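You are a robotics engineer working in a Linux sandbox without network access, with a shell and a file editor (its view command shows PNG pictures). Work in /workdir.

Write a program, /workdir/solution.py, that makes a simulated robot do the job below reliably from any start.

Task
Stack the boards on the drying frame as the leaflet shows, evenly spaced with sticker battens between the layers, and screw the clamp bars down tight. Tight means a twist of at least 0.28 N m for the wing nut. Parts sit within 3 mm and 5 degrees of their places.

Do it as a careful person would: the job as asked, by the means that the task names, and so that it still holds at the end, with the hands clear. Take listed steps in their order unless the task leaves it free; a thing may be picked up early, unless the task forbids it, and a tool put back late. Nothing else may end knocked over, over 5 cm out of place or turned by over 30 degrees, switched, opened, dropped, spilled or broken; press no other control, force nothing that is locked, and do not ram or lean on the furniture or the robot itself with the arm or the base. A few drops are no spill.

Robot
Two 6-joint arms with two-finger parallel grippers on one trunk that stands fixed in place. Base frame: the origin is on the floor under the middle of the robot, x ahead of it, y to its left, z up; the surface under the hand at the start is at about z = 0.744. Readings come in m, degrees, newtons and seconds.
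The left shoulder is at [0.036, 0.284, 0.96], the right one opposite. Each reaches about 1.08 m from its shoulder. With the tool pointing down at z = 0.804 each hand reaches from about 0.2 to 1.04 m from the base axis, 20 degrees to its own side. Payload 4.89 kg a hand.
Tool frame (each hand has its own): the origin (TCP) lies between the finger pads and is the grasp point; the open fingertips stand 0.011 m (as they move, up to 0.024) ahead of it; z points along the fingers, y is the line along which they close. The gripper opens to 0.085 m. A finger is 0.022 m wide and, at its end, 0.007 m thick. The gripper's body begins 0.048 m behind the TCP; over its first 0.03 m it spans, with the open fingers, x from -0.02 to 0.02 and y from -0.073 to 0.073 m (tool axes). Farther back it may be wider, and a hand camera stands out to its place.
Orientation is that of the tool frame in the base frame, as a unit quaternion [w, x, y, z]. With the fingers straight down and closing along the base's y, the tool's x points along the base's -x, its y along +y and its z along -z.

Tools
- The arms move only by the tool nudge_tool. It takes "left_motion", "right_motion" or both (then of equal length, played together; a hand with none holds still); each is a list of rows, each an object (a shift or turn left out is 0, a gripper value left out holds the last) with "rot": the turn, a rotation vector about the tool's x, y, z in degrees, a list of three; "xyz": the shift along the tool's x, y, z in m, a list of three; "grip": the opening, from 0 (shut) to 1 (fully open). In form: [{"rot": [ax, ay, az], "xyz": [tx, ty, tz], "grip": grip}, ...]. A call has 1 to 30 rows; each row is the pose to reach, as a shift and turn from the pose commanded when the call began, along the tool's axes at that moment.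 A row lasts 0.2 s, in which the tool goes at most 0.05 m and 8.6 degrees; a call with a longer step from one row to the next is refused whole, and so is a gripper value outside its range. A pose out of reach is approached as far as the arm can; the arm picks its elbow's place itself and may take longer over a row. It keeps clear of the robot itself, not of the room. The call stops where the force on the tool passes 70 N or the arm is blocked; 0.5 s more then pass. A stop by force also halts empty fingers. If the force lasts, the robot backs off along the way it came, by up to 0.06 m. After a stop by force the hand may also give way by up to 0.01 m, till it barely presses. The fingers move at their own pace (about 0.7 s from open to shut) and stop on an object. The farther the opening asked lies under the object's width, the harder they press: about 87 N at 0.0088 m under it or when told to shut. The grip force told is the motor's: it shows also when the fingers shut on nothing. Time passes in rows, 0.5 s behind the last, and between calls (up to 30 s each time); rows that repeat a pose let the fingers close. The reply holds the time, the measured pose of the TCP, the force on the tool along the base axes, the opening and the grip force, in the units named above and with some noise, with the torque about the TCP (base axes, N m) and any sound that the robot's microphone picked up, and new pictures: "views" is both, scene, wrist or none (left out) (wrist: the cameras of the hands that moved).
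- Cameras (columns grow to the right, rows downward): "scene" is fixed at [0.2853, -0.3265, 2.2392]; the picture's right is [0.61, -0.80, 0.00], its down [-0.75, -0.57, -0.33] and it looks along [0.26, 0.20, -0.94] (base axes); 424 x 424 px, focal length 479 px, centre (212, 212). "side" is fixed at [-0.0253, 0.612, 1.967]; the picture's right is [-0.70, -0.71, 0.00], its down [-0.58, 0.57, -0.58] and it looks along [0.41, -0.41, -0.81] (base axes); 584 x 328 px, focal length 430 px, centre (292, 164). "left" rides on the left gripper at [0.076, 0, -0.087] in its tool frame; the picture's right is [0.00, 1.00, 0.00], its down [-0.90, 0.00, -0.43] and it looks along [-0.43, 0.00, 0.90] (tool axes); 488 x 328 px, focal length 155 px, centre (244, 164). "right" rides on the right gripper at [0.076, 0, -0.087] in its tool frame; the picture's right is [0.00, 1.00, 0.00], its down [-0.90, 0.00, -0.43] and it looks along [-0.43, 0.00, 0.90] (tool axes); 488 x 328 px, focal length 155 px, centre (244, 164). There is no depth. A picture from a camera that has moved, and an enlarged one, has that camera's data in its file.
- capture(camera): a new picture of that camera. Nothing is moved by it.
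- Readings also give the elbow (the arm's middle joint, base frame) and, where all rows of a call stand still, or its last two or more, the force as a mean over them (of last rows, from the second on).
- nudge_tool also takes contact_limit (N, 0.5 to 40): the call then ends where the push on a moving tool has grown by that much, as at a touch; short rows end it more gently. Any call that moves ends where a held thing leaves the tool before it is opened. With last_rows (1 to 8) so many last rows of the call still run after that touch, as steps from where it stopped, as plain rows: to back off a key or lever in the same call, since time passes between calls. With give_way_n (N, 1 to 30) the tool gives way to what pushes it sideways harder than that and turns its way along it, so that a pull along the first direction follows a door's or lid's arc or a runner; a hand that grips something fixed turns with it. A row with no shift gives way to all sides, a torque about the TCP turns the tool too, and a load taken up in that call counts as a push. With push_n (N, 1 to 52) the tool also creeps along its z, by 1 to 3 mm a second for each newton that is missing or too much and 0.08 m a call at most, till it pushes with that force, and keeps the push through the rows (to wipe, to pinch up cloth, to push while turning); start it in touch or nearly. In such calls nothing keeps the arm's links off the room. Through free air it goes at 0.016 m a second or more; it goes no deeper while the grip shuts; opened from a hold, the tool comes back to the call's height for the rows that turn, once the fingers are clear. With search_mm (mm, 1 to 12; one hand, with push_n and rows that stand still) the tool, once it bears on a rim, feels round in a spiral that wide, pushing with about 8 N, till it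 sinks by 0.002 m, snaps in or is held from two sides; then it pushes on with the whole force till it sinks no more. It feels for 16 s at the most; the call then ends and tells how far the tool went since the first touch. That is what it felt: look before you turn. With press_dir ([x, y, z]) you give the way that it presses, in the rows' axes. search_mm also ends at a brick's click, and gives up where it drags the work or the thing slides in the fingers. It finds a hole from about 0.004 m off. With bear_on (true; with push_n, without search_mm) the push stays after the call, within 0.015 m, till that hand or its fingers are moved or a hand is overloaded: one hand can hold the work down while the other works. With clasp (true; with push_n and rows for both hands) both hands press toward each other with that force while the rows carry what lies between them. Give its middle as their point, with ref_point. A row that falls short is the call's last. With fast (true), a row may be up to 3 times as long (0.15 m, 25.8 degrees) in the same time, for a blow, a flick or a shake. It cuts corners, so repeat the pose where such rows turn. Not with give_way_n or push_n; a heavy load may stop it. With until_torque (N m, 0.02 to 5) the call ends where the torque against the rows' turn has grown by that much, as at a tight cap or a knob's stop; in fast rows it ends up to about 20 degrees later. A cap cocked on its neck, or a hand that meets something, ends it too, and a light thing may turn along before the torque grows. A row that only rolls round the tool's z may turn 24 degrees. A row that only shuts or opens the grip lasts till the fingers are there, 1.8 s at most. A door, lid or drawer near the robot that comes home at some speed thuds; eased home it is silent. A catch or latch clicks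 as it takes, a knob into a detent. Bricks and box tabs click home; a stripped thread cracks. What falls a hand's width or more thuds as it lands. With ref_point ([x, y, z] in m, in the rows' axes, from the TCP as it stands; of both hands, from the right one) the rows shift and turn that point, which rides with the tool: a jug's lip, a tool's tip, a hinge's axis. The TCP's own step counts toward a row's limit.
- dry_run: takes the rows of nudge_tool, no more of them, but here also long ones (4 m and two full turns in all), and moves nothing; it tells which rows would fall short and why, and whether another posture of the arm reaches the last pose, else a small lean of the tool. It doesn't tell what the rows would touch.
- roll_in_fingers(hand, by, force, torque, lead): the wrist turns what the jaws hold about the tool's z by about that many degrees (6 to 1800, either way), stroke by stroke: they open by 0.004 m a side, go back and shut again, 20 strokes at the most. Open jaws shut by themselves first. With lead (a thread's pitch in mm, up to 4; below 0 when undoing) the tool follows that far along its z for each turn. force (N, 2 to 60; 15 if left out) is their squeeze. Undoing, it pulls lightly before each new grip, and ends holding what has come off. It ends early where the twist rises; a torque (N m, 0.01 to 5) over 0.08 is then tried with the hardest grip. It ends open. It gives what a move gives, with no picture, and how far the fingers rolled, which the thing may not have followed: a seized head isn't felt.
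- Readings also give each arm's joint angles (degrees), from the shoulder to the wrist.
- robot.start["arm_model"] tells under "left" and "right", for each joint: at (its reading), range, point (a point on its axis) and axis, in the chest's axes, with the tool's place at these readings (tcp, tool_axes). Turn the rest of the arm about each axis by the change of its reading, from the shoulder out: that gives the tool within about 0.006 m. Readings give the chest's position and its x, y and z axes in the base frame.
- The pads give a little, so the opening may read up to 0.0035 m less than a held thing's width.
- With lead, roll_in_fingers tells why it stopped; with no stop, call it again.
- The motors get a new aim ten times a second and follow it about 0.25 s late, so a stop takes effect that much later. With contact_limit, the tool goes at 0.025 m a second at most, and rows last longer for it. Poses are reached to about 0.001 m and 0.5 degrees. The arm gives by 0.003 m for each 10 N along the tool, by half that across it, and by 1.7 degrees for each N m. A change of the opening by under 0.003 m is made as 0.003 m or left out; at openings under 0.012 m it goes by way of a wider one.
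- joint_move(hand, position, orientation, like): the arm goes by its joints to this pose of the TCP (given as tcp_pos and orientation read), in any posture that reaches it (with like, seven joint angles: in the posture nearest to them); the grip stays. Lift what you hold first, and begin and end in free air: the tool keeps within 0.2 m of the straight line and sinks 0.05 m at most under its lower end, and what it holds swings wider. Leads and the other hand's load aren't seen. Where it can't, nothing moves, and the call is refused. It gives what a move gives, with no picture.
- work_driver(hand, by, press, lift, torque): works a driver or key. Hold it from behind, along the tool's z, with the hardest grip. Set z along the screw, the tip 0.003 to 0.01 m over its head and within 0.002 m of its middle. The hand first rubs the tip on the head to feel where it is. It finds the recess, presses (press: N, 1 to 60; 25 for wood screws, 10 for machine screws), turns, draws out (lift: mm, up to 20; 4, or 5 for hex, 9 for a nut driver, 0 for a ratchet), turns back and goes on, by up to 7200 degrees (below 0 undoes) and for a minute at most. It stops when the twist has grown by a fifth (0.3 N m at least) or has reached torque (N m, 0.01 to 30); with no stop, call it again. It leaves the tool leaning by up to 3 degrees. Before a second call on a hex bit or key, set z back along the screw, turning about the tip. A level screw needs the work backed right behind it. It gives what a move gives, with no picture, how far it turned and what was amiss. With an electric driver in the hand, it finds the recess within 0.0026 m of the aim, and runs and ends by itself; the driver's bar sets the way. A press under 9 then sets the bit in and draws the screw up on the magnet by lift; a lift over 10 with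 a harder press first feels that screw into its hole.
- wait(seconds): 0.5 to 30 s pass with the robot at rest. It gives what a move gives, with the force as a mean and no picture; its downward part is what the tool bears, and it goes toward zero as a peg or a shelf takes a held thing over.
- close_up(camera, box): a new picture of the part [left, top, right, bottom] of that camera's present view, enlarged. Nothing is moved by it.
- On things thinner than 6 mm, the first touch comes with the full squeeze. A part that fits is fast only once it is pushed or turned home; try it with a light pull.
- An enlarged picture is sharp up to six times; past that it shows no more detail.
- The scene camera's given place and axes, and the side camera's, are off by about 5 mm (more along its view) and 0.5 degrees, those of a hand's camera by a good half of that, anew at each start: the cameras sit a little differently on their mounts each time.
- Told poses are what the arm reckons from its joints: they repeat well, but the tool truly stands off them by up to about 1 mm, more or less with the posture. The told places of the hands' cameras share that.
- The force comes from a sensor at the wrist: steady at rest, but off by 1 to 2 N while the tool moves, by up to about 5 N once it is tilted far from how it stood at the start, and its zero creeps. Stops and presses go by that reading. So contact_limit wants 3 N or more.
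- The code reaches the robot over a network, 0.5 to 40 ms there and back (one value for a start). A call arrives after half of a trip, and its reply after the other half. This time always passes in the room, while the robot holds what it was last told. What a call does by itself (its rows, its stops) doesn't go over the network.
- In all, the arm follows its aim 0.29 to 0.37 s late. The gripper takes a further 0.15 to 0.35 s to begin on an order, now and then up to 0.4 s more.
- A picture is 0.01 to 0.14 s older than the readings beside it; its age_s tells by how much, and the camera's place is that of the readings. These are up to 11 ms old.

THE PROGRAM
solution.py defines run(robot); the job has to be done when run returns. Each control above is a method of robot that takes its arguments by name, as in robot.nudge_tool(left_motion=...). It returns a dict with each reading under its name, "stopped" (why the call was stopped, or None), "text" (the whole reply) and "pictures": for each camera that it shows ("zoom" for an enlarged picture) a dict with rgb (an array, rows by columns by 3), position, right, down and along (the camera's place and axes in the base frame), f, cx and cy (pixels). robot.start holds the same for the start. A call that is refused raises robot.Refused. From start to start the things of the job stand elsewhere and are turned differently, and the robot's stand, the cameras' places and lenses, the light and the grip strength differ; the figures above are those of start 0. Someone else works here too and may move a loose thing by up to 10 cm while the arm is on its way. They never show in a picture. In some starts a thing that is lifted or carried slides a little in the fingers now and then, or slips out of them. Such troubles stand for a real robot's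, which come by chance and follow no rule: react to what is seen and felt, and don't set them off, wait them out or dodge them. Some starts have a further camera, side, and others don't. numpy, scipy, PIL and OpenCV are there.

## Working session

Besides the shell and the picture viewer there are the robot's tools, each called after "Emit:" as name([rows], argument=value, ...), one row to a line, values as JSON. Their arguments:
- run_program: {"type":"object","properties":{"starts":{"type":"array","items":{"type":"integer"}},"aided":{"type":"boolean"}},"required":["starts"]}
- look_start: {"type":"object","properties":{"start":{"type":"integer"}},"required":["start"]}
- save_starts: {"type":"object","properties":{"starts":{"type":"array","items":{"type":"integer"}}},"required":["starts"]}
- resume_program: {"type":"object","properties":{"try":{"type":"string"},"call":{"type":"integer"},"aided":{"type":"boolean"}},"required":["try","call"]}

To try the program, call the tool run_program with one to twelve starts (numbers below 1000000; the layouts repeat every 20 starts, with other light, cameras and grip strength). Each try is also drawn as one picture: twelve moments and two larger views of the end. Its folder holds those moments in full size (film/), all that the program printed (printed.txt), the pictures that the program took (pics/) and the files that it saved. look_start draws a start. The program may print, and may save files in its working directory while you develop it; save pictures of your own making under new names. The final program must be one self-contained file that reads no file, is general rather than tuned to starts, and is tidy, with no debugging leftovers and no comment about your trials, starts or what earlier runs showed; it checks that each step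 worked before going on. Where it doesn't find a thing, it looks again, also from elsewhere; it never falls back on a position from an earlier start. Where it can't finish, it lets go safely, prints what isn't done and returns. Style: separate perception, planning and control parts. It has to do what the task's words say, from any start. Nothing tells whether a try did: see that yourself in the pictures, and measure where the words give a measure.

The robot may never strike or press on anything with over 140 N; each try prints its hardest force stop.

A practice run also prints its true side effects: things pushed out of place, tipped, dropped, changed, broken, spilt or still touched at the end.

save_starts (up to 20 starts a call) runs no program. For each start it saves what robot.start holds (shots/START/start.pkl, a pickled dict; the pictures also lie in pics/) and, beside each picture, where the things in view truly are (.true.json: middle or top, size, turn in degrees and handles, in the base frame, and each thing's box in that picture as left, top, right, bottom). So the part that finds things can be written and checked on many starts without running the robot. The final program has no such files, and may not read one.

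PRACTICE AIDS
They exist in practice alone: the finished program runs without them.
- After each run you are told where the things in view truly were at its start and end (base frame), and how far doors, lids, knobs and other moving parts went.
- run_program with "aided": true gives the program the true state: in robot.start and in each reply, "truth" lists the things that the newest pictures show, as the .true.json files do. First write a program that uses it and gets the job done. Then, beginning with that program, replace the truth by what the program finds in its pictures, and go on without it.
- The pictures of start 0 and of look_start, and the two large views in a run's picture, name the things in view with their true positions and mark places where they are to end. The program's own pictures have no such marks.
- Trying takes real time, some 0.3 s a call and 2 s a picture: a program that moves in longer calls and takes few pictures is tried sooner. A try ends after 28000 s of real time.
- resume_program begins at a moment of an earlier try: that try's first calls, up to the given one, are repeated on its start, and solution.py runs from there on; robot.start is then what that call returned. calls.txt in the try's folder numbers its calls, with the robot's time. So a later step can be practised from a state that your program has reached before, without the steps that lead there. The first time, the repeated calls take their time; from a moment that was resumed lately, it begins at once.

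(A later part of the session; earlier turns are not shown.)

Emit:
run_program(starts=[21,24,26,27,28,30,31,33,34,35,39,53], aided=true)

```text
start 21: the program ran to its end; ended at 73 s after 54 calls; force stops 0; side effects: none; picture: runs/010_start21/film.png
truly, at the start (base frame, m): drying frame middle [0.482, 0.153, 0.821], turned -84.0 degrees; dark board middle [0.247, 0.472, 0.75], turned -88.0 degrees; dark board middle [0.538, 0.506, 0.75], turned -83.0 degrees; dark board middle [0.355, -0.261, 0.75], turned -82.0 degrees; sticker batten middle [0.481, -0.201, 0.748], turned -85.0 degrees; sticker batten middle [0.526, -0.169, 0.748], turned -81.0 degrees; orange board middle [0.329, 0.465, 0.75], turned -83.0 degrees; orange board middle [0.463, 0.489, 0.75], turned -83.0 degrees; orange board middle [0.7, 0.558, 0.75], turned -79.0 degrees; sticker batten middle [0.585, -0.181, 0.748], turned -88.0 degrees; sticker batten middle [0.643, -0.174, 0.748], turned -83.0 degrees; pale board middle [0.393, 0.507, 0.75], turned 95.0 degrees; pale board middle [0.616, 0.512, 0.75], turned -81.0 degrees; pale board middle [0.42, -0.216, 0.75], turned -85.0 degrees; clamp bar middle [0.691, -0.125, 0.752], turned 95.0 degrees; clamp bar middle [0.758, -0.135, 0.752], turned -77.0 degrees
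truly, at the end (base frame, m): drying frame middle [0.482, 0.153, 0.821], turned -84.0 degrees; dark board middle [0.247, 0.472, 0.75], turned -88.0 degrees; dark board middle [0.538, 0.506, 0.75], turned -83.0 degrees; dark board middle [0.355, -0.261, 0.75], turned -82.0 degrees; sticker batten middle [0.481, -0.201, 0.748], turned -85.0 degrees; sticker batten middle [0.526, -0.169, 0.748], turned -81.0 degrees; orange board middle [0.329, 0.465, 0.75], turned -83.0 degrees; orange board middle [0.463, 0.489, 0.75], turned -83.0 degrees; orange board middle [0.7, 0.558, 0.75], turned -79.0 degrees; sticker batten middle [0.585, -0.181, 0.748], turned -88.0 degrees; sticker batten middle [0.643, -0.174, 0.748], turned -83.0 degrees; pale board middle [0.393, 0.507, 0.75], turned 95.0 degrees; pale board middle [0.616, 0.512, 0.75], turned -81.0 degrees; pale board middle [0.42, -0.216, 0.75], turned -85.0 degrees; clamp bar middle [0.691, -0.125, 0.752], turned 95.0 degrees; clamp bar middle [0.758, -0.135, 0.752], turned -77.0 degrees

start 24: the program ran to its end; ended at 75 s after 54 calls; force stops 0; side effects: none; picture: runs/010_start24/film.png
truly, at the start (base frame, m): drying frame middle [0.692, -0.032, 0.814], turned -105.0 degrees; dark board middle [0.53, 0.344, 0.743], turned -102.0 degrees; dark board middle [0.849, 0.293, 0.743], turned -102.0 degrees; dark board middle [0.388, -0.359, 0.743], turned -100.0 degrees; sticker batten middle [0.54, -0.325, 0.741], turned -104.0 degrees; sticker batten middle [0.589, -0.377, 0.741], turned -104.0 degrees; orange board middle [0.619, 0.339, 0.743], turned -108.0 degrees; orange board middle [0.762, 0.283, 0.743], turned -110.0 degrees; orange board middle [0.953, 0.12, 0.743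], turned -104.0 degrees; sticker batten middle [0.642, -0.352, 0.741], turned -101.0 degrees; sticker batten middle [0.685, -0.368, 0.741], turned -103.0 degrees; pale board middle [0.688, 0.309, 0.743], turned -102.0 degrees; pale board middle [0.91, 0.264, 0.743], turned -102.0 degrees; pale board middle [0.485, -0.318, 0.743], turned -103.0 degrees; clamp bar middle [0.743, -0.421, 0.745], turned -110.0 degrees; clamp bar middle [0.879, -0.429, 0.745], turned -91.0 degrees
truly, at the end (base frame, m): drying frame middle [0.692, -0.032, 0.814], turned -105.0 degrees; dark board middle [0.53, 0.344, 0.743], turned -102.0 degrees; dark board middle [0.849, 0.293, 0.743], turned -102.0 degrees; dark board middle [0.388, -0.359, 0.743], turned -100.0 degrees; sticker batten middle [0.54, -0.325, 0.741], turned -104.0 degrees; sticker batten middle [0.589, -0.377, 0.741], turned -104.0 degrees; orange board middle [0.619, 0.339, 0.743], turned -108.0 degrees; orange board middle [0.762, 0.283, 0.743], turned -110.0 degrees; orange board middle [0.953, 0.12, 0.743], turned -104.0 degrees; sticker batten middle [0.642, -0.352, 0.741], turned -101.0 degrees; sticker batten middle [0.685, -0.368, 0.741], turned -103.0 degrees; pale board middle [0.688, 0.309, 0.743], turned -102.0 degrees; pale board middle [0.91, 0.264, 0.743], turned -102.0 degrees; pale board middle [0.485, -0.318, 0.743], turned -103.0 degrees; clamp bar middle [0.743, -0.421, 0.745], turned -110.0 degrees; clamp bar middle [0.879, -0.429, 0.745], turned -91.0 degrees

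start 26: the program ran to its end; ended at 74 s after 54 calls; force stops 0; side effects: none; picture: runs/010_start26/film.png
truly, at the start (base frame, m): drying frame middle [0.491, -0.078, 0.828], turned -94.0 degrees; dark board middle [0.28, 0.268, 0.757], turned -96.0 degrees; dark board middle [0.565, 0.319, 0.757], turned 89.0 degrees; dark board middle [0.28, -0.435, 0.757], turned 89.0 degrees; sticker batten middle [0.416, -0.378, 0.755], turned -95.0 degrees; sticker batten middle [0.469, -0.438, 0.755], turned -94.0 degrees; orange board middle [0.357, 0.309, 0.757], turned -89.0 degrees; orange board middle [0.503, 0.28, 0.757], turned -91.0 degrees; orange board middle [0.726, 0.28, 0.757], turned -97.0 degrees; sticker batten middle [0.526, -0.404, 0.755], turned -91.0 degrees; sticker batten middle [0.574, -0.396, 0.755], turned -91.0 degrees; pale board middle [0.443, 0.31, 0.757], turned -92.0 degrees; pale board middle [0.642, 0.281, 0.757], turned -95.0 degrees; pale board middle [0.354, -0.408, 0.757], turned -92.0 degrees; clamp bar middle [0.635, -0.408, 0.759], turned -95.0 degrees; clamp bar middle [0.698, -0.398, 0.759], turned -91.0 degrees
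truly, at the end (base frame, m): drying frame middle [0.491, -0.078, 0.828], turned -94.0 degrees; dark board middle [0.28, 0.268, 0.757], turned -96.0 degrees; dark board middle [0.565, 0.319, 0.757], turned 89.0 degrees; dark board middle [0.28, -0.435, 0.757], turned 89.0 degrees; sticker batten middle [0.416, -0.378, 0.755], turned -95.0 degrees; sticker batten middle [0.469, -0.438, 0.755], turned -94.0 degrees; orange board middle [0.357, 0.309, 0.757], turned -89.0 degrees; orange board middle [0.503, 0.28, 0.757], turned -91.0 degrees; orange board middle [0.726, 0.28, 0.757], turned -97.0 degrees; sticker batten middle [0.526, -0.404, 0.755], turned -91.0 degrees; sticker batten middle [0.574, -0.396, 0.755], turned -91.0 degrees; pale board middle [0.443, 0.31, 0.757], turned -92.0 degrees; pale board middle [0.642, 0.281, 0.757], turned -95.0 degrees; pale board middle [0.354, -0.408, 0.757], turned -92.0 degrees; clamp bar middle [0.635, -0.408, 0.759], turned -95.0 degrees; clamp bar middle [0.698, -0.398, 0.759], turned -91.0 degrees

start 27: the program ran to its end; ended at 74 s after 54 calls; force stops 0; side effects: none; picture: runs/010_start27/film.png
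truly, at the start (base frame, m): drying frame middle [0.662, -0.065, 0.811], turned -90.0 degrees; dark board middle [0.48, 0.334, 0.74], turned -107.0 degrees; dark board middle [0.771, 0.271, 0.74], turned -99.0 degrees; dark board middle [0.358, -0.363, 0.74], turned -98.0 degrees; sticker batten middle [0.504, -0.351, 0.738], turned -103.0 degrees; sticker batten middle [0.549, -0.403, 0.738], turned -103.0 degrees; orange board middle [0.551, 0.301, 0.74], turned -100.0 degrees; orange board middle [0.69, 0.297, 0.74], turned -100.0 degrees; orange board middle [0.936, 0.28, 0.74], turned -99.0 degrees; sticker batten middle [0.604, -0.398, 0.738], turned -96.0 degrees; sticker batten middle [0.671, -0.425, 0.738], turned -99.0 degrees; pale board middle [0.624, 0.287, 0.74], turned -100.0 degrees; pale board middle [0.846, 0.303, 0.74], turned -100.0 degrees; pale board middle [0.441, -0.372, 0.74], turned -101.0 degrees; clamp bar middle [0.732, -0.4, 0.742], turned -98.0 degrees; clamp bar middle [0.781, -0.427, 0.742], turned -100.0 degrees
truly, at the end (base frame, m): drying frame middle [0.662, -0.065, 0.811], turned -90.0 degrees; dark board middle [0.48, 0.334, 0.74], turned -107.0 degrees; dark board middle [0.771, 0.271, 0.74], turned -99.0 degrees; dark board middle [0.358, -0.363, 0.74], turned -98.0 degrees; sticker batten middle [0.504, -0.351, 0.738], turned -103.0 degrees; sticker batten middle [0.549, -0.403, 0.738], turned -103.0 degrees; orange board middle [0.551, 0.301, 0.74], turned -100.0 degrees; orange board middle [0.69, 0.297, 0.74], turned -100.0 degrees; orange board middle [0.936, 0.28, 0.74], turned -99.0 degrees; sticker batten middle [0.604, -0.398, 0.738], turned -96.0 degrees; sticker batten middle [0.671, -0.425, 0.738],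 turned -99.0 degrees; pale board middle [0.624, 0.287, 0.74], turned -100.0 degrees; pale board middle [0.846, 0.303, 0.74], turned -100.0 degrees; pale board middle [0.441, -0.372, 0.74], turned -101.0 degrees; clamp bar middle [0.732, -0.4, 0.742], turned -98.0 degrees; clamp bar middle [0.781, -0.427, 0.742], turned -100.0 degrees

start 28: the program ran to its end; ended at 75 s after 54 calls; force stops 0; side effects: none; picture: runs/010_start28/film.png
truly, at the start (base frame, m): drying frame middle [0.518, 0.0, 0.81], turned -98.0 degrees; dark board middle [0.306, 0.356, 0.739], turned -93.0 degrees; dark board middle [0.607, 0.338, 0.739], turned -91.0 degrees; dark board middle [0.244, -0.346, 0.739], turned -93.0 degrees; sticker batten middle [0.39, -0.313, 0.737], turned -92.0 degrees; sticker batten middle [0.461, -0.319, 0.737], turned -89.0 degrees; orange board middle [0.387, 0.359, 0.739], turned -92.0 degrees; orange board middle [0.522, 0.392, 0.739], turned -94.0 degrees; orange board middle [0.755, 0.308, 0.739], turned -95.0 degrees; sticker batten middle [0.513, -0.312, 0.737], turned -93.0 degrees; sticker batten middle [0.554, -0.341, 0.737], turned -95.0 degrees; pale board middle [0.452, 0.368, 0.739], turned -93.0 degrees; pale board middle [0.679, 0.339, 0.739], turned -92.0 degrees; pale board middle [0.322, -0.338, 0.739], turned -89.0 degrees; clamp bar middle [0.618, -0.331, 0.741], turned -94.0 degrees; clamp bar middle [0.737, -0.311, 0.741], turned -78.0 degrees
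truly, at the end (base frame, m): drying frame middle [0.518, 0.0, 0.81], turned -98.0 degrees; dark board middle [0.306, 0.356, 0.739], turned -93.0 degrees; dark board middle [0.607, 0.338, 0.739], turned -91.0 degrees; dark board middle [0.244, -0.346, 0.739], turned -93.0 degrees; sticker batten middle [0.39, -0.313, 0.737], turned -92.0 degrees; sticker batten middle [0.461, -0.319, 0.737], turned -89.0 degrees; orange board middle [0.387, 0.359, 0.739], turned -92.0 degrees; orange board middle [0.522, 0.392, 0.739], turned -94.0 degrees; orange board middle [0.755, 0.308, 0.739], turned -95.0 degrees; sticker batten middle [0.513, -0.312, 0.737], turned -93.0 degrees; sticker batten middle [0.554, -0.341, 0.737], turned -95.0 degrees; pale board middle [0.452, 0.368, 0.739], turned -93.0 degrees; pale board middle [0.679, 0.339, 0.739], turned -92.0 degrees; pale board middle [0.322, -0.338, 0.739], turned -89.0 degrees; clamp bar middle [0.618, -0.331, 0.741], turned -94.0 degrees; clamp bar middle [0.737, -0.311, 0.741], turned -78.0 degrees

start 30: the program ran to its end; ended at 75 s after 54 calls; force stops 0; side effects: none; picture: runs/010_start30/film.png
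truly, at the start (base frame, m): drying frame middle [0.593, 0.067, 0.816], turned -101.0 degrees; dark board middle [0.467, 0.448, 0.746], turned -102.0 degrees; dark board middle [0.756, 0.404, 0.746], turned -103.0 degrees; dark board middle [0.34, -0.212, 0.746], turned -96.0 degrees; sticker batten middle [0.476, -0.259, 0.744], turned 81.0 degrees; sticker batten middle [0.533, -0.241, 0.744], turned -98.0 degrees; orange board middle [0.538, 0.408, 0.746], turned -98.0 degrees; orange board middle [0.68, 0.392, 0.746], turned -101.0 degrees; orange board middle [0.901, 0.329, 0.746], turned -102.0 degrees; sticker batten middle [0.578, -0.3, 0.744], turned -102.0 degrees; sticker batten middle [0.632, -0.287, 0.744], turned -101.0 degrees; pale board middle [0.607, 0.406, 0.746], turned -101.0 degrees; pale board middle [0.815, 0.265, 0.746], turned -104.0 degrees; pale board middle [0.402, -0.257, 0.746], turned -101.0 degrees; clamp bar middle [0.693, -0.279, 0.748], turned -100.0 degrees; clamp bar middle [0.755, -0.279, 0.748], turned 77.0 degrees
truly, at the end (base frame, m): drying frame middle [0.593, 0.067, 0.816], turned -101.0 degrees; dark board middle [0.467, 0.448, 0.746], turned -102.0 degrees; dark board middle [0.756, 0.404, 0.746], turned -103.0 degrees; dark board middle [0.34, -0.212, 0.746], turned -96.0 degrees; sticker batten middle [0.476, -0.259, 0.744], turned 81.0 degrees; sticker batten middle [0.533, -0.241, 0.744], turned -98.0 degrees; orange board middle [0.538, 0.408, 0.746], turned -98.0 degrees; orange board middle [0.68, 0.392, 0.746], turned -101.0 degrees; orange board middle [0.901, 0.329, 0.746], turned -102.0 degrees; sticker batten middle [0.578, -0.3, 0.744], turned -102.0 degrees; sticker batten middle [0.632, -0.287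, 0.744], turned -101.0 degrees; pale board middle [0.607, 0.406, 0.746], turned -101.0 degrees; pale board middle [0.815, 0.265, 0.746], turned -104.0 degrees; pale board middle [0.402, -0.257, 0.746], turned -101.0 degrees; clamp bar middle [0.693, -0.279, 0.748], turned -100.0 degrees; clamp bar middle [0.755, -0.279, 0.748], turned 77.0 degrees

start 31: the program ran to its end; ended at 75 s after 54 calls; force stops 0; side effects: none; picture: runs/010_start31/film.png
truly, at the start (base frame, m): drying frame middle [0.537, -0.024, 0.818], turned -95.0 degrees; dark board middle [0.359, 0.353, 0.747], turned -91.0 degrees; dark board middle [0.662, 0.381, 0.747], turned -94.0 degrees; dark board middle [0.311, -0.395, 0.747], turned -94.0 degrees; sticker batten middle [0.45, -0.342, 0.745], turned -94.0 degrees; sticker batten middle [0.492, -0.363, 0.745], turned -95.0 degrees; orange board middle [0.446, 0.332, 0.747], turned -94.0 degrees; orange board middle [0.594, 0.297, 0.747], turned -94.0 degrees; orange board middle [0.803, 0.294, 0.747], turned -92.0 degrees; sticker batten middle [0.562, -0.332, 0.745], turned -97.0 degrees; sticker batten middle [0.617, -0.34, 0.745], turned -94.0 degrees; pale board middle [0.505, 0.319, 0.747], turned -95.0 degrees; pale board middle [0.723, 0.306, 0.747], turned -96.0 degrees; pale board middle [0.382, -0.364, 0.747], turned -91.0 degrees; clamp bar middle [0.675, -0.346, 0.749], turned 92.0 degrees; clamp bar middle [0.775, -0.397, 0.749], turned -98.0 degrees
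truly, at the end (base frame, m): drying frame middle [0.537, -0.024, 0.818], turned -95.0 degrees; dark board middle [0.359, 0.353, 0.747], turned -91.0 degrees; dark board middle [0.662, 0.381, 0.747], turned -94.0 degrees; dark board middle [0.311, -0.395, 0.747], turned -94.0 degrees; sticker batten middle [0.45, -0.342, 0.745], turned -94.0 degrees; sticker batten middle [0.492, -0.363, 0.745], turned -95.0 degrees; orange board middle [0.446, 0.332, 0.747], turned -94.0 degrees; orange board middle [0.594, 0.297, 0.747], turned -94.0 degrees; orange board middle [0.803, 0.294, 0.747], turned -92.0 degrees; sticker batten middle [0.562, -0.332, 0.745], turned -97.0 degrees; sticker batten middle [0.617, -0.34, 0.745], turned -94.0 degrees; pale board middle [0.505, 0.319, 0.747], turned -95.0 degrees; pale board middle [0.723, 0.306, 0.747], turned -96.0 degrees; pale board middle [0.382, -0.364, 0.747], turned -91.0 degrees; clamp bar middle [0.675, -0.346, 0.749], turned 92.0 degrees; clamp bar middle [0.775, -0.397, 0.749], turned -98.0 degrees

start 33: the program ran to its end; ended at 75 s after 54 calls; force stops 0; side effects: none; picture: runs/010_start33/film.png
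truly, at the start (base frame, m): drying frame middle [0.546, -0.006, 0.818], turned -92.0 degrees; dark board middle [0.349, 0.335, 0.747], turned -87.0 degrees; dark board middle [0.656, 0.346, 0.747], turned -90.0 degrees; dark board middle [0.326, -0.372, 0.747], turned -98.0 degrees; sticker batten middle [0.484, -0.322, 0.745], turned -91.0 degrees; sticker batten middle [0.536, -0.356, 0.745], turned -92.0 degrees; orange board middle [0.436, 0.342, 0.747], turned -96.0 degrees; orange board middle [0.578, 0.324, 0.747], turned 87.0 degrees; orange board middle [0.827, 0.296, 0.747], turned -88.0 degrees; sticker batten middle [0.584, -0.338, 0.745], turned -92.0 degrees; sticker batten middle [0.638, -0.326, 0.745], turned -88.0 degrees; pale board middle [0.51, 0.362, 0.747], turned -90.0 degrees; pale board middle [0.735, 0.312, 0.747], turned -95.0 degrees; pale board middle [0.415, -0.327, 0.747], turned -96.0 degrees; clamp bar middle [0.706, -0.221, 0.749], turned -92.0 degrees; clamp bar middle [0.759, -0.336, 0.749], turned -91.0 degrees
truly, at the end (base frame, m): drying frame middle [0.546, -0.006, 0.818], turned -92.0 degrees; dark board middle [0.349, 0.335, 0.747], turned -87.0 degrees; dark board middle [0.656, 0.346, 0.747], turned -90.0 degrees; dark board middle [0.326, -0.372, 0.747], turned -98.0 degrees; sticker batten middle [0.484, -0.322, 0.745], turned -91.0 degrees; sticker batten middle [0.536, -0.356, 0.745], turned -92.0 degrees; orange board middle [0.436, 0.342, 0.747], turned -96.0 degrees; orange board middle [0.578, 0.324, 0.747], turned 87.0 degrees; orange board middle [0.827, 0.296, 0.747], turned -88.0 degrees; sticker batten middle [0.584, -0.338, 0.745], turned -92.0 degrees; sticker batten middle [0.638, -0.326, 0.745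], turned -88.0 degrees; pale board middle [0.51, 0.362, 0.747], turned -90.0 degrees; pale board middle [0.735, 0.312, 0.747], turned -95.0 degrees; pale board middle [0.415, -0.327, 0.747], turned -96.0 degrees; clamp bar middle [0.706, -0.221, 0.749], turned -92.0 degrees; clamp bar middle [0.759, -0.336, 0.749], turned -91.0 degrees

start 34: the program ran to its end; ended at 76 s after 54 calls; force stops 0; side effects: none; picture: runs/010_start34/film.png
truly, at the start (base frame, m): drying frame middle [0.621, 0.027, 0.826], turned -86.0 degrees; dark board middle [0.402, 0.343, 0.755], turned -95.0 degrees; dark board middle [0.709, 0.378, 0.755], turned -88.0 degrees; dark board middle [0.366, -0.294, 0.755], turned -96.0 degrees; sticker batten middle [0.516, -0.326, 0.753], turned -94.0 degrees; sticker batten middle [0.575, -0.284, 0.753], turned -92.0 degrees; orange board middle [0.499, 0.487, 0.755], turned -94.0 degrees; orange board middle [0.626, 0.392, 0.755], turned -93.0 degrees; orange board middle [0.848, 0.368, 0.755], turned -95.0 degrees; sticker batten middle [0.635, -0.297, 0.753], turned -93.0 degrees; sticker batten middle [0.687, -0.3, 0.753], turned -93.0 degrees; pale board middle [0.56, 0.36, 0.755], turned -93.0 degrees; pale board middle [0.783, 0.371, 0.755], turned -93.0 degrees; pale board middle [0.445, -0.329, 0.755], turned -90.0 degrees; clamp bar middle [0.733, -0.288, 0.757], turned -94.0 degrees; clamp bar middle [0.919, -0.292, 0.757], turned -112.0 degrees
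truly, at the end (base frame, m): drying frame middle [0.621, 0.027, 0.826], turned -86.0 degrees; dark board middle [0.402, 0.343, 0.755], turned -95.0 degrees; dark board middle [0.709, 0.378, 0.755], turned -88.0 degrees; dark board middle [0.366, -0.294, 0.755], turned -96.0 degrees; sticker batten middle [0.516, -0.326, 0.753], turned -94.0 degrees; sticker batten middle [0.575, -0.284, 0.753], turned -92.0 degrees; orange board middle [0.499, 0.487, 0.755], turned -94.0 degrees; orange board middle [0.626, 0.392, 0.755], turned -93.0 degrees; orange board middle [0.848, 0.368, 0.755], turned -95.0 degrees; sticker batten middle [0.635, -0.297, 0.753], turned -93.0 degrees; sticker batten middle [0.687, -0.3, 0.753], turned -93.0 degrees; pale board middle [0.56, 0.36, 0.755], turned -93.0 degrees; pale board middle [0.783, 0.371, 0.755], turned -93.0 degrees; pale board middle [0.445, -0.329, 0.755], turned -90.0 degrees; clamp bar middle [0.733, -0.288, 0.757], turned -94.0 degrees; clamp bar middle [0.919, -0.292, 0.757], turned -112.0 degrees

start 35: the program ran to its end; ended at 79 s after 54 calls; force stops 0; side effects: none; picture: runs/010_start35/film.png
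truly, at the start (base frame, m): drying frame middle [0.671, -0.059, 0.824], turned -80.0 degrees; dark board middle [0.346, 0.208, 0.753], turned -78.0 degrees; dark board middle [0.653, 0.284, 0.753], turned -79.0 degrees; dark board middle [0.521, -0.483, 0.753], turned -81.0 degrees; sticker batten middle [0.653, -0.374, 0.751], turned -75.0 degrees; sticker batten middle [0.726, -0.442, 0.751], turned -78.0 degrees; orange board middle [0.432, 0.247, 0.753], turned -76.0 degrees; orange board middle [0.576, 0.27, 0.753], turned -76.0 degrees; orange board middle [0.802, 0.356, 0.753], turned -77.0 degrees; sticker batten middle [0.761, -0.38, 0.751], turned -78.0 degrees; sticker batten middle [0.813, -0.381, 0.751], turned -74.0 degrees; pale board middle [0.493, 0.273, 0.753], turned -76.0 degrees; pale board middle [0.75, 0.293, 0.753], turned -75.0 degrees; pale board middle [0.602, -0.444, 0.753], turned -74.0 degrees; clamp bar middle [0.895, -0.408, 0.755], turned 103.0 degrees; clamp bar middle [0.946, -0.259, 0.755], turned -73.0 degrees
truly, at the end (base frame, m): drying frame middle [0.671, -0.059, 0.824], turned -80.0 degrees; dark board middle [0.346, 0.208, 0.753], turned -78.0 degrees; dark board middle [0.653, 0.284, 0.753], turned -79.0 degrees; dark board middle [0.521, -0.483, 0.753], turned -81.0 degrees; sticker batten middle [0.653, -0.374, 0.751], turned -75.0 degrees; sticker batten middle [0.726, -0.442, 0.751], turned -78.0 degrees; orange board middle [0.432, 0.247, 0.753], turned -76.0 degrees; orange board middle [0.576, 0.27, 0.753], turned -76.0 degrees; orange board middle [0.802, 0.356, 0.753], turned -77.0 degrees; sticker batten middle [0.761, -0.38, 0.751], turned -78.0 degrees; sticker batten middle [0.813, -0.381, 0.751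], turned -74.0 degrees; pale board middle [0.493, 0.273, 0.753], turned -76.0 degrees; pale board middle [0.75, 0.293, 0.753], turned -75.0 degrees; pale board middle [0.602, -0.444, 0.753], turned -74.0 degrees; clamp bar middle [0.895, -0.408, 0.755], turned 103.0 degrees; clamp bar middle [0.946, -0.259, 0.755], turned -73.0 degrees

start 39: the program ran to its end; ended at 80 s after 54 calls; force stops 0; side effects: none; picture: runs/010_start39/film.png
truly, at the start (base frame, m): drying frame middle [0.708, -0.018, 0.816], turned -105.0 degrees; dark board middle [0.566, 0.388, 0.745], turned -104.0 degrees; dark board middle [0.865, 0.338, 0.745], turned -104.0 degrees; dark board middle [0.373, -0.253, 0.745], turned -104.0 degrees; sticker batten middle [0.522, -0.328, 0.743], turned -99.0 degrees; sticker batten middle [0.594, -0.312, 0.743], turned -106.0 degrees; orange board middle [0.651, 0.447, 0.745], turned -103.0 degrees; orange board middle [0.797, 0.373, 0.745], turned -101.0 degrees; orange board middle [0.978, 0.206, 0.745], turned -110.0 degrees; sticker batten middle [0.633, -0.328, 0.743], turned -105.0 degrees; sticker batten middle [0.673, -0.339, 0.743], turned 74.0 degrees; pale board middle [0.698, 0.354, 0.745], turned -105.0 degrees; pale board middle [0.923, 0.293, 0.745], turned -105.0 degrees; pale board middle [0.451, -0.313, 0.745], turned -107.0 degrees; clamp bar middle [0.744, -0.358, 0.747], turned -105.0 degrees; clamp bar middle [0.786, -0.421, 0.747], turned 78.0 degrees
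truly, at the end (base frame, m): drying frame middle [0.708, -0.018, 0.816], turned -105.0 degrees; dark board middle [0.566, 0.388, 0.745], turned -104.0 degrees; dark board middle [0.865, 0.338, 0.745], turned -104.0 degrees; dark board middle [0.373, -0.253, 0.745], turned -104.0 degrees; sticker batten middle [0.522, -0.328, 0.743], turned -99.0 degrees; sticker batten middle [0.594, -0.312, 0.743], turned -106.0 degrees; orange board middle [0.651, 0.447, 0.745], turned -103.0 degrees; orange board middle [0.797, 0.373, 0.745], turned -101.0 degrees; orange board middle [0.978, 0.206, 0.745], turned -110.0 degrees; sticker batten middle [0.633, -0.328, 0.743], turned -105.0 degrees; sticker batten middle [0.673, -0.339, 0.743], turned 74.0 degrees; pale board middle [0.698, 0.354, 0.745], turned -105.0 degrees; pale board middle [0.923, 0.293, 0.745], turned -105.0 degrees; pale board middle [0.451, -0.313, 0.745], turned -107.0 degrees; clamp bar middle [0.744, -0.358, 0.747], turned -105.0 degrees; clamp bar middle [0.786, -0.421, 0.747], turned 78.0 degrees

start 53: the program ran to its end; ended at 76 s after 54 calls; force stops 0; side effects: none; picture: runs/010_start53/film.png
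truly, at the start (base frame, m): drying frame middle [0.546, -0.006, 0.818], turned -92.0 degrees; dark board middle [0.349, 0.335, 0.747], turned -87.0 degrees; dark board middle [0.656, 0.346, 0.747], turned -90.0 degrees; dark board middle [0.326, -0.372, 0.747], turned -98.0 degrees; sticker batten middle [0.484, -0.322, 0.745], turned -91.0 degrees; sticker batten middle [0.536, -0.356, 0.745], turned -92.0 degrees; orange board middle [0.436, 0.342, 0.747], turned -96.0 degrees; orange board middle [0.578, 0.324, 0.747], turned 87.0 degrees; orange board middle [0.827, 0.296, 0.747], turned -88.0 degrees; sticker batten middle [0.584, -0.338, 0.745], turned -92.0 degrees; sticker batten middle [0.638, -0.326, 0.745], turned -88.0 degrees; pale board middle [0.51, 0.362, 0.747], turned -90.0 degrees; pale board middle [0.735, 0.312, 0.747], turned -95.0 degrees; pale board middle [0.415, -0.327, 0.747], turned -96.0 degrees; clamp bar middle [0.706, -0.221, 0.749], turned -92.0 degrees; clamp bar middle [0.759, -0.336, 0.749], turned -91.0 degrees
truly, at the end (base frame, m): drying frame middle [0.546, -0.006, 0.818], turned -92.0 degrees; dark board middle [0.349, 0.335, 0.747], turned -87.0 degrees; dark board middle [0.656, 0.346, 0.747], turned -90.0 degrees; dark board middle [0.326, -0.372, 0.747], turned -98.0 degrees; sticker batten middle [0.484, -0.322, 0.745], turned -91.0 degrees; sticker batten middle [0.536, -0.356, 0.745], turned -92.0 degrees; orange board middle [0.436, 0.342, 0.747], turned -96.0 degrees; orange board middle [0.578, 0.324, 0.747], turned 87.0 degrees; orange board middle [0.827, 0.296, 0.747], turned -88.0 degrees; sticker batten middle [0.584, -0.338, 0.745], turned -92.0 degrees; sticker batten middle [0.638, -0.326, 0.745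], turned -88.0 degrees; pale board middle [0.51, 0.362, 0.747], turned -90.0 degrees; pale board middle [0.735, 0.312, 0.747], turned -95.0 degrees; pale board middle [0.415, -0.327, 0.747], turned -96.0 degrees; clamp bar middle [0.706, -0.221, 0.749], turned -92.0 degrees; clamp bar middle [0.759, -0.336, 0.749], turned -91.0 degrees
```

```bash
cd /workdir && ls -la . src dev runs | head -120 && cat src/a_head.py src/b_geom.py
```

```text
.:
total 44
drwxr-xr-x  9 agent agent 4096 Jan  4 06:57 .
drwxr-xr-x 22 root  root  4096 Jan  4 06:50 ..
drwxr-xr-x  2 agent agent 4096 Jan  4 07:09 dev
drwxr-xr-x  2 agent agent 4096 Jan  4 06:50 pics
drwxr-xr-x 22 agent agent 4096 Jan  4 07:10 runs
drwxr-xr-x 62 agent agent 4096 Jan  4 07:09 shots
-rw-r--r--  1 agent agent 4865 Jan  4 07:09 solution.py
drwxr-xr-x  2 agent agent 4096 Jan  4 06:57 src
drwxr-xr-x  3 agent agent 4096 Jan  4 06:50 start0
drwxr-xr-x  2 agent agent 4096 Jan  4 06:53 tmp

dev:
total 72
drwxr-xr-x 2 agent agent 4096 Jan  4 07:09 .
drwxr-xr-x 9 agent agent 4096 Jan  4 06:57 ..
-rw-r--r-- 1 agent agent 3155 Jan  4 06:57 base0.py
-rw-r--r-- 1 agent agent 1927 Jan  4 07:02 base1.py
-rw-r--r-- 1 agent agent 2206 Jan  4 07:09 col.py
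-rw-r--r-- 1 agent agent  693 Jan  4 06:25 e1.py
-rw-r--r-- 1 agent agent 1297 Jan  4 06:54 e2.py
-rw-r--r-- 1 agent agent 1933 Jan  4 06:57 e3.py
-rw-r--r-- 1 agent agent 2105 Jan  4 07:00 e4.py
-rw-r--r-- 1 agent agent 1521 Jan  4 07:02 e5.py
-rw-r--r-- 1 agent agent 1710 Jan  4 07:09 e6.py
-rw-r--r-- 1 agent agent 1271 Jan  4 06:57 m1.py
-rw-r--r-- 1 agent agent  313 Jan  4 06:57 m2.py
-rw-r--r-- 1 agent agent 1704 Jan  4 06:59 m3.py
-rw-r--r-- 1 agent agent 2422 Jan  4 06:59 m4.py
-rw-r--r-- 1 agent agent 4160 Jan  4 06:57 meas.py
-rwxr-xr-x 1 agent agent  665 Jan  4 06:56 mont.py

runs:
total 88
drwxr-xr-x 22 agent agent 4096 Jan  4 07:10 .
drwxr-xr-x  9 agent agent 4096 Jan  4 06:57 ..
drwxr-xr-x  2 agent agent 4096 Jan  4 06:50 002_start2
drwxr-xr-x  2 agent agent 4096 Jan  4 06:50 003_start2
drwxr-xr-x  4 agent agent 4096 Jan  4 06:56 004_start2
drwxr-xr-x  4 agent agent 4096 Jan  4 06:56 004_start3
drwxr-xr-x  4 agent agent 4096 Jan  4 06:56 004_start6
drwxr-xr-x  4 agent agent 4096 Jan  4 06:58 005_start2
drwxr-xr-x  4 agent agent 4096 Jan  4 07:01 006_start2
drwxr-xr-x  4 agent agent 4096 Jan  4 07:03 007_start2
drwxr-xr-x  4 agent agent 4096 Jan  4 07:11 010_start21
drwxr-xr-x  4 agent agent 4096 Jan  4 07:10 010_start24
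drwxr-xr-x  4 agent agent 4096 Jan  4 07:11 010_start26
drwxr-xr-x  4 agent agent 4096 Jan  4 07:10 010_start27
drwxr-xr-x  4 agent agent 4096 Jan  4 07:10 010_start28
drwxr-xr-x  4 agent agent 4096 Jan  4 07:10 010_start30
drwxr-xr-x  4 agent agent 4096 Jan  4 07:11 010_start31
drwxr-xr-x  4 agent agent 4096 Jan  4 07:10 010_start33
drwxr-xr-x  4 agent agent 4096 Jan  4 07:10 010_start34
drwxr-xr-x  4 agent agent 4096 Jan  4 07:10 010_start35
drwxr-xr-x  4 agent agent 4096 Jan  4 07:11 010_start39
drwxr-xr-x  4 agent agent 4096 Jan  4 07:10 010_start53

src:
total 20
drwxr-xr-x 2 agent agent 4096 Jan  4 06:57 .
drwxr-xr-x 9 agent agent 4096 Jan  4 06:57 ..
-rw-r--r-- 1 agent agent  449 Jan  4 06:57 a_head.py
-rw-r--r-- 1 agent agent 5517 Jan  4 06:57 b_geom.py
"""Build the drying stack: boards, sticker battens, clamp bars and wing nuts.

The file has five parts: geometry and models, perception, planning, control, and the job itself.
Lengths are in metres and angles in degrees; a pose is a 4 x 4 matrix.
"""
import itertools
from dataclasses import dataclass, field

import cv2
import numpy as np
from scipy import ndimage
from scipy.spatial import ConvexHull
from scipy.spatial.transform import Rotation


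# ======================================================================================
# Geometry
# ======================================================================================

UP = np.array([0.0, 0.0, 1.0])


def make_pose(position=(0, 0, 0), axes=None):
    pose = np.eye(4)
    pose[:3, 3] = position
    if axes is not None:
        pose[:3, :3] = axes
    return pose


def shift(x=0.0, y=0.0, z=0.0):
    return make_pose((x, y, z))


def turn(x=0.0, y=0.0, z=0.0):
    """The pose that turns by a rotation vector."""
    return make_pose(axes=cv2.Rodrigues(np.radians([x, y, z]))[0])


def step_pose(step):
    """The pose for three shifts and three turns."""
    return shift(*step[:3]) @ turn(*step[3:])


def inverse(pose):
    return make_pose(-pose[:3, :3].T @ pose[:3, 3], pose[:3, :3].T)


def apply(pose, points):
    return np.asarray(points) @ pose[:3, :3].T + pose[:3, 3]


def rotation_vector(pose):
    return np.degrees(Rotation.from_matrix(pose[:3, :3]).as_rotvec())


def heading(vector):
    return np.degrees(np.arctan2(vector[1], vector[0]))


def wrap(angle, period=360.0):
    return (angle + period / 2) % period - period / 2


def unit(vector):
    return vector / np.maximum(np.linalg.norm(vector, axis=-1, keepdims=True), 1e-12)


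def angle_between(a, b):
    return np.degrees(np.arccos(np.clip(unit(a) @ unit(b), -1, 1)))


def flat_distance(a, b):
    """The distance of two poses, seen from above."""
    return np.linalg.norm(a[:2, 3] - b[:2, 3])


def circle(radius, centre=(0, 0), count=24):
    angles = np.arange(count) * 2 * np.pi / count
    return np.c_[np.cos(angles), np.sin(angles)] * radius + centre


class Prism:
    """A convex outline (anticlockwise), drawn out along z and then posed."""

    def __init__(self, outline, bottom, top, pose=np.eye(4), round_wall=False):
        outline = np.asarray(outline, float)
        count = len(outline)
        low = apply(pose, np.c_[outline, np.full(count, bottom)])
        high = apply(pose, np.c_[outline, np.full(count, top)])
        axis = pose[:3, 2]
        walls = unit(np.cross(np.roll(low, -1, 0) - low, axis))
        self.corners = np.vstack([low, high])
        self.normals = np.vstack([walls, -axis, axis])
        self.offsets = np.r_[(walls * low).sum(1), -axis @ low[0], axis @ high[0]]
        self.edges = []  # start, end, the normals of both faces, seen only as an outline
        for i in range(count):
            after = (i + 1) % count
            self.edges += [(low[i], low[after], walls[i], -axis, False),
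                           (high[i], high[after], walls[i], axis, False),
                           (low[i], high[i], walls[i - 1], walls[i], round_wall)]

    def clearance(self, points):
        """A lower bound for each point's distance; negative inside."""
        return (points @ self.normals.T - self.offsets).max(1)

    def hides(self, points, eye, margin):
        """Which points have the prism, grown by the margin, between them and the eye."""
        outside = points @ self.normals.T - self.offsets - margin
        slope = (eye - points) @ self.normals.T
        slope = np.where(np.abs(slope) < 1e-12, 1e-12, slope)
        crossing = -outside / slope
        enter = np.where(slope < 0, crossing, 0).max(1)
        leave = np.where(slope > 0, crossing, 1).min(1)
        return enter < leave


def block(x, y, z, pose=np.eye(4)):
    """A box, from its three (low, high) spans."""
    return Prism([(x[0], y[0]), (x[1], y[0]), (x[1], y[1]), (x[0], y[1])], *z, pose)


def cylinder(radius, z, centre=(0, 0), pose=np.eye(4), count=24):
    return Prism(circle(radius, centre, count), *z, pose, round_wall=True)


def span(size, middle=0.0):
    return middle - size / 2, middle + size / 2


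def hole_rim(radius, centre, z, normal):
    """The edges of a round hole in a level face."""
    ring = np.c_[circle(radius, centre), np.full(24, z)]
    return [(a, b, normal, normal, False) for a, b in zip(ring, np.roll(ring, -1, 0))]


class Shape:
    """A rigid thing made of prisms, with points spread along its edges."""

    def __init__(self, prisms, rims=(), spacing=0.005):
        self.prisms = prisms
        self.corners = np.vstack([prism.corners for prism in prisms])
        rows = []
        for start, end, face_a, face_b, outline in itertools.chain(rims, *(p.edges for p in prisms)):
            length = np.linalg.norm(end - start)
            count = int(max(1, length / spacing, min(16, 2.5 * length / spacing)))
            for share in (np.arange(count) + 0.5) / count:
                rows.append(np.r_[start + share * (end - start), (end - start) / length, face_a, face_b, outline])
        rows = np.array(rows)
        self.points, self.tangents, self.face_a, self.face_b = np.split(rows[:, :12], 4, axis=1)
        self.outline_only = rows[:, 12] > 0

    def clearance(self, points):
        return np.min([prism.clearance(points) for prism in self.prisms], axis=0)

    def hides(self, points, eye, margin):
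        return np.any([prism.hides(points, eye, margin) for prism in self.prisms], axis=0)

    def edges_seen_from(self, eye):
        """The indices of the edge points that show from a place in the shape's own frame."""
        facing_a = ((eye - self.points) * self.face_a).sum(1) > 0
        facing_b = ((eye - self.points) * self.face_b).sum(1) > 0
        index = np.flatnonzero(np.where(self.outline_only, facing_a ^ facing_b, facing_a | facing_b))
        return index[~self.hides(self.points[index], eye, -1e-4)]
```

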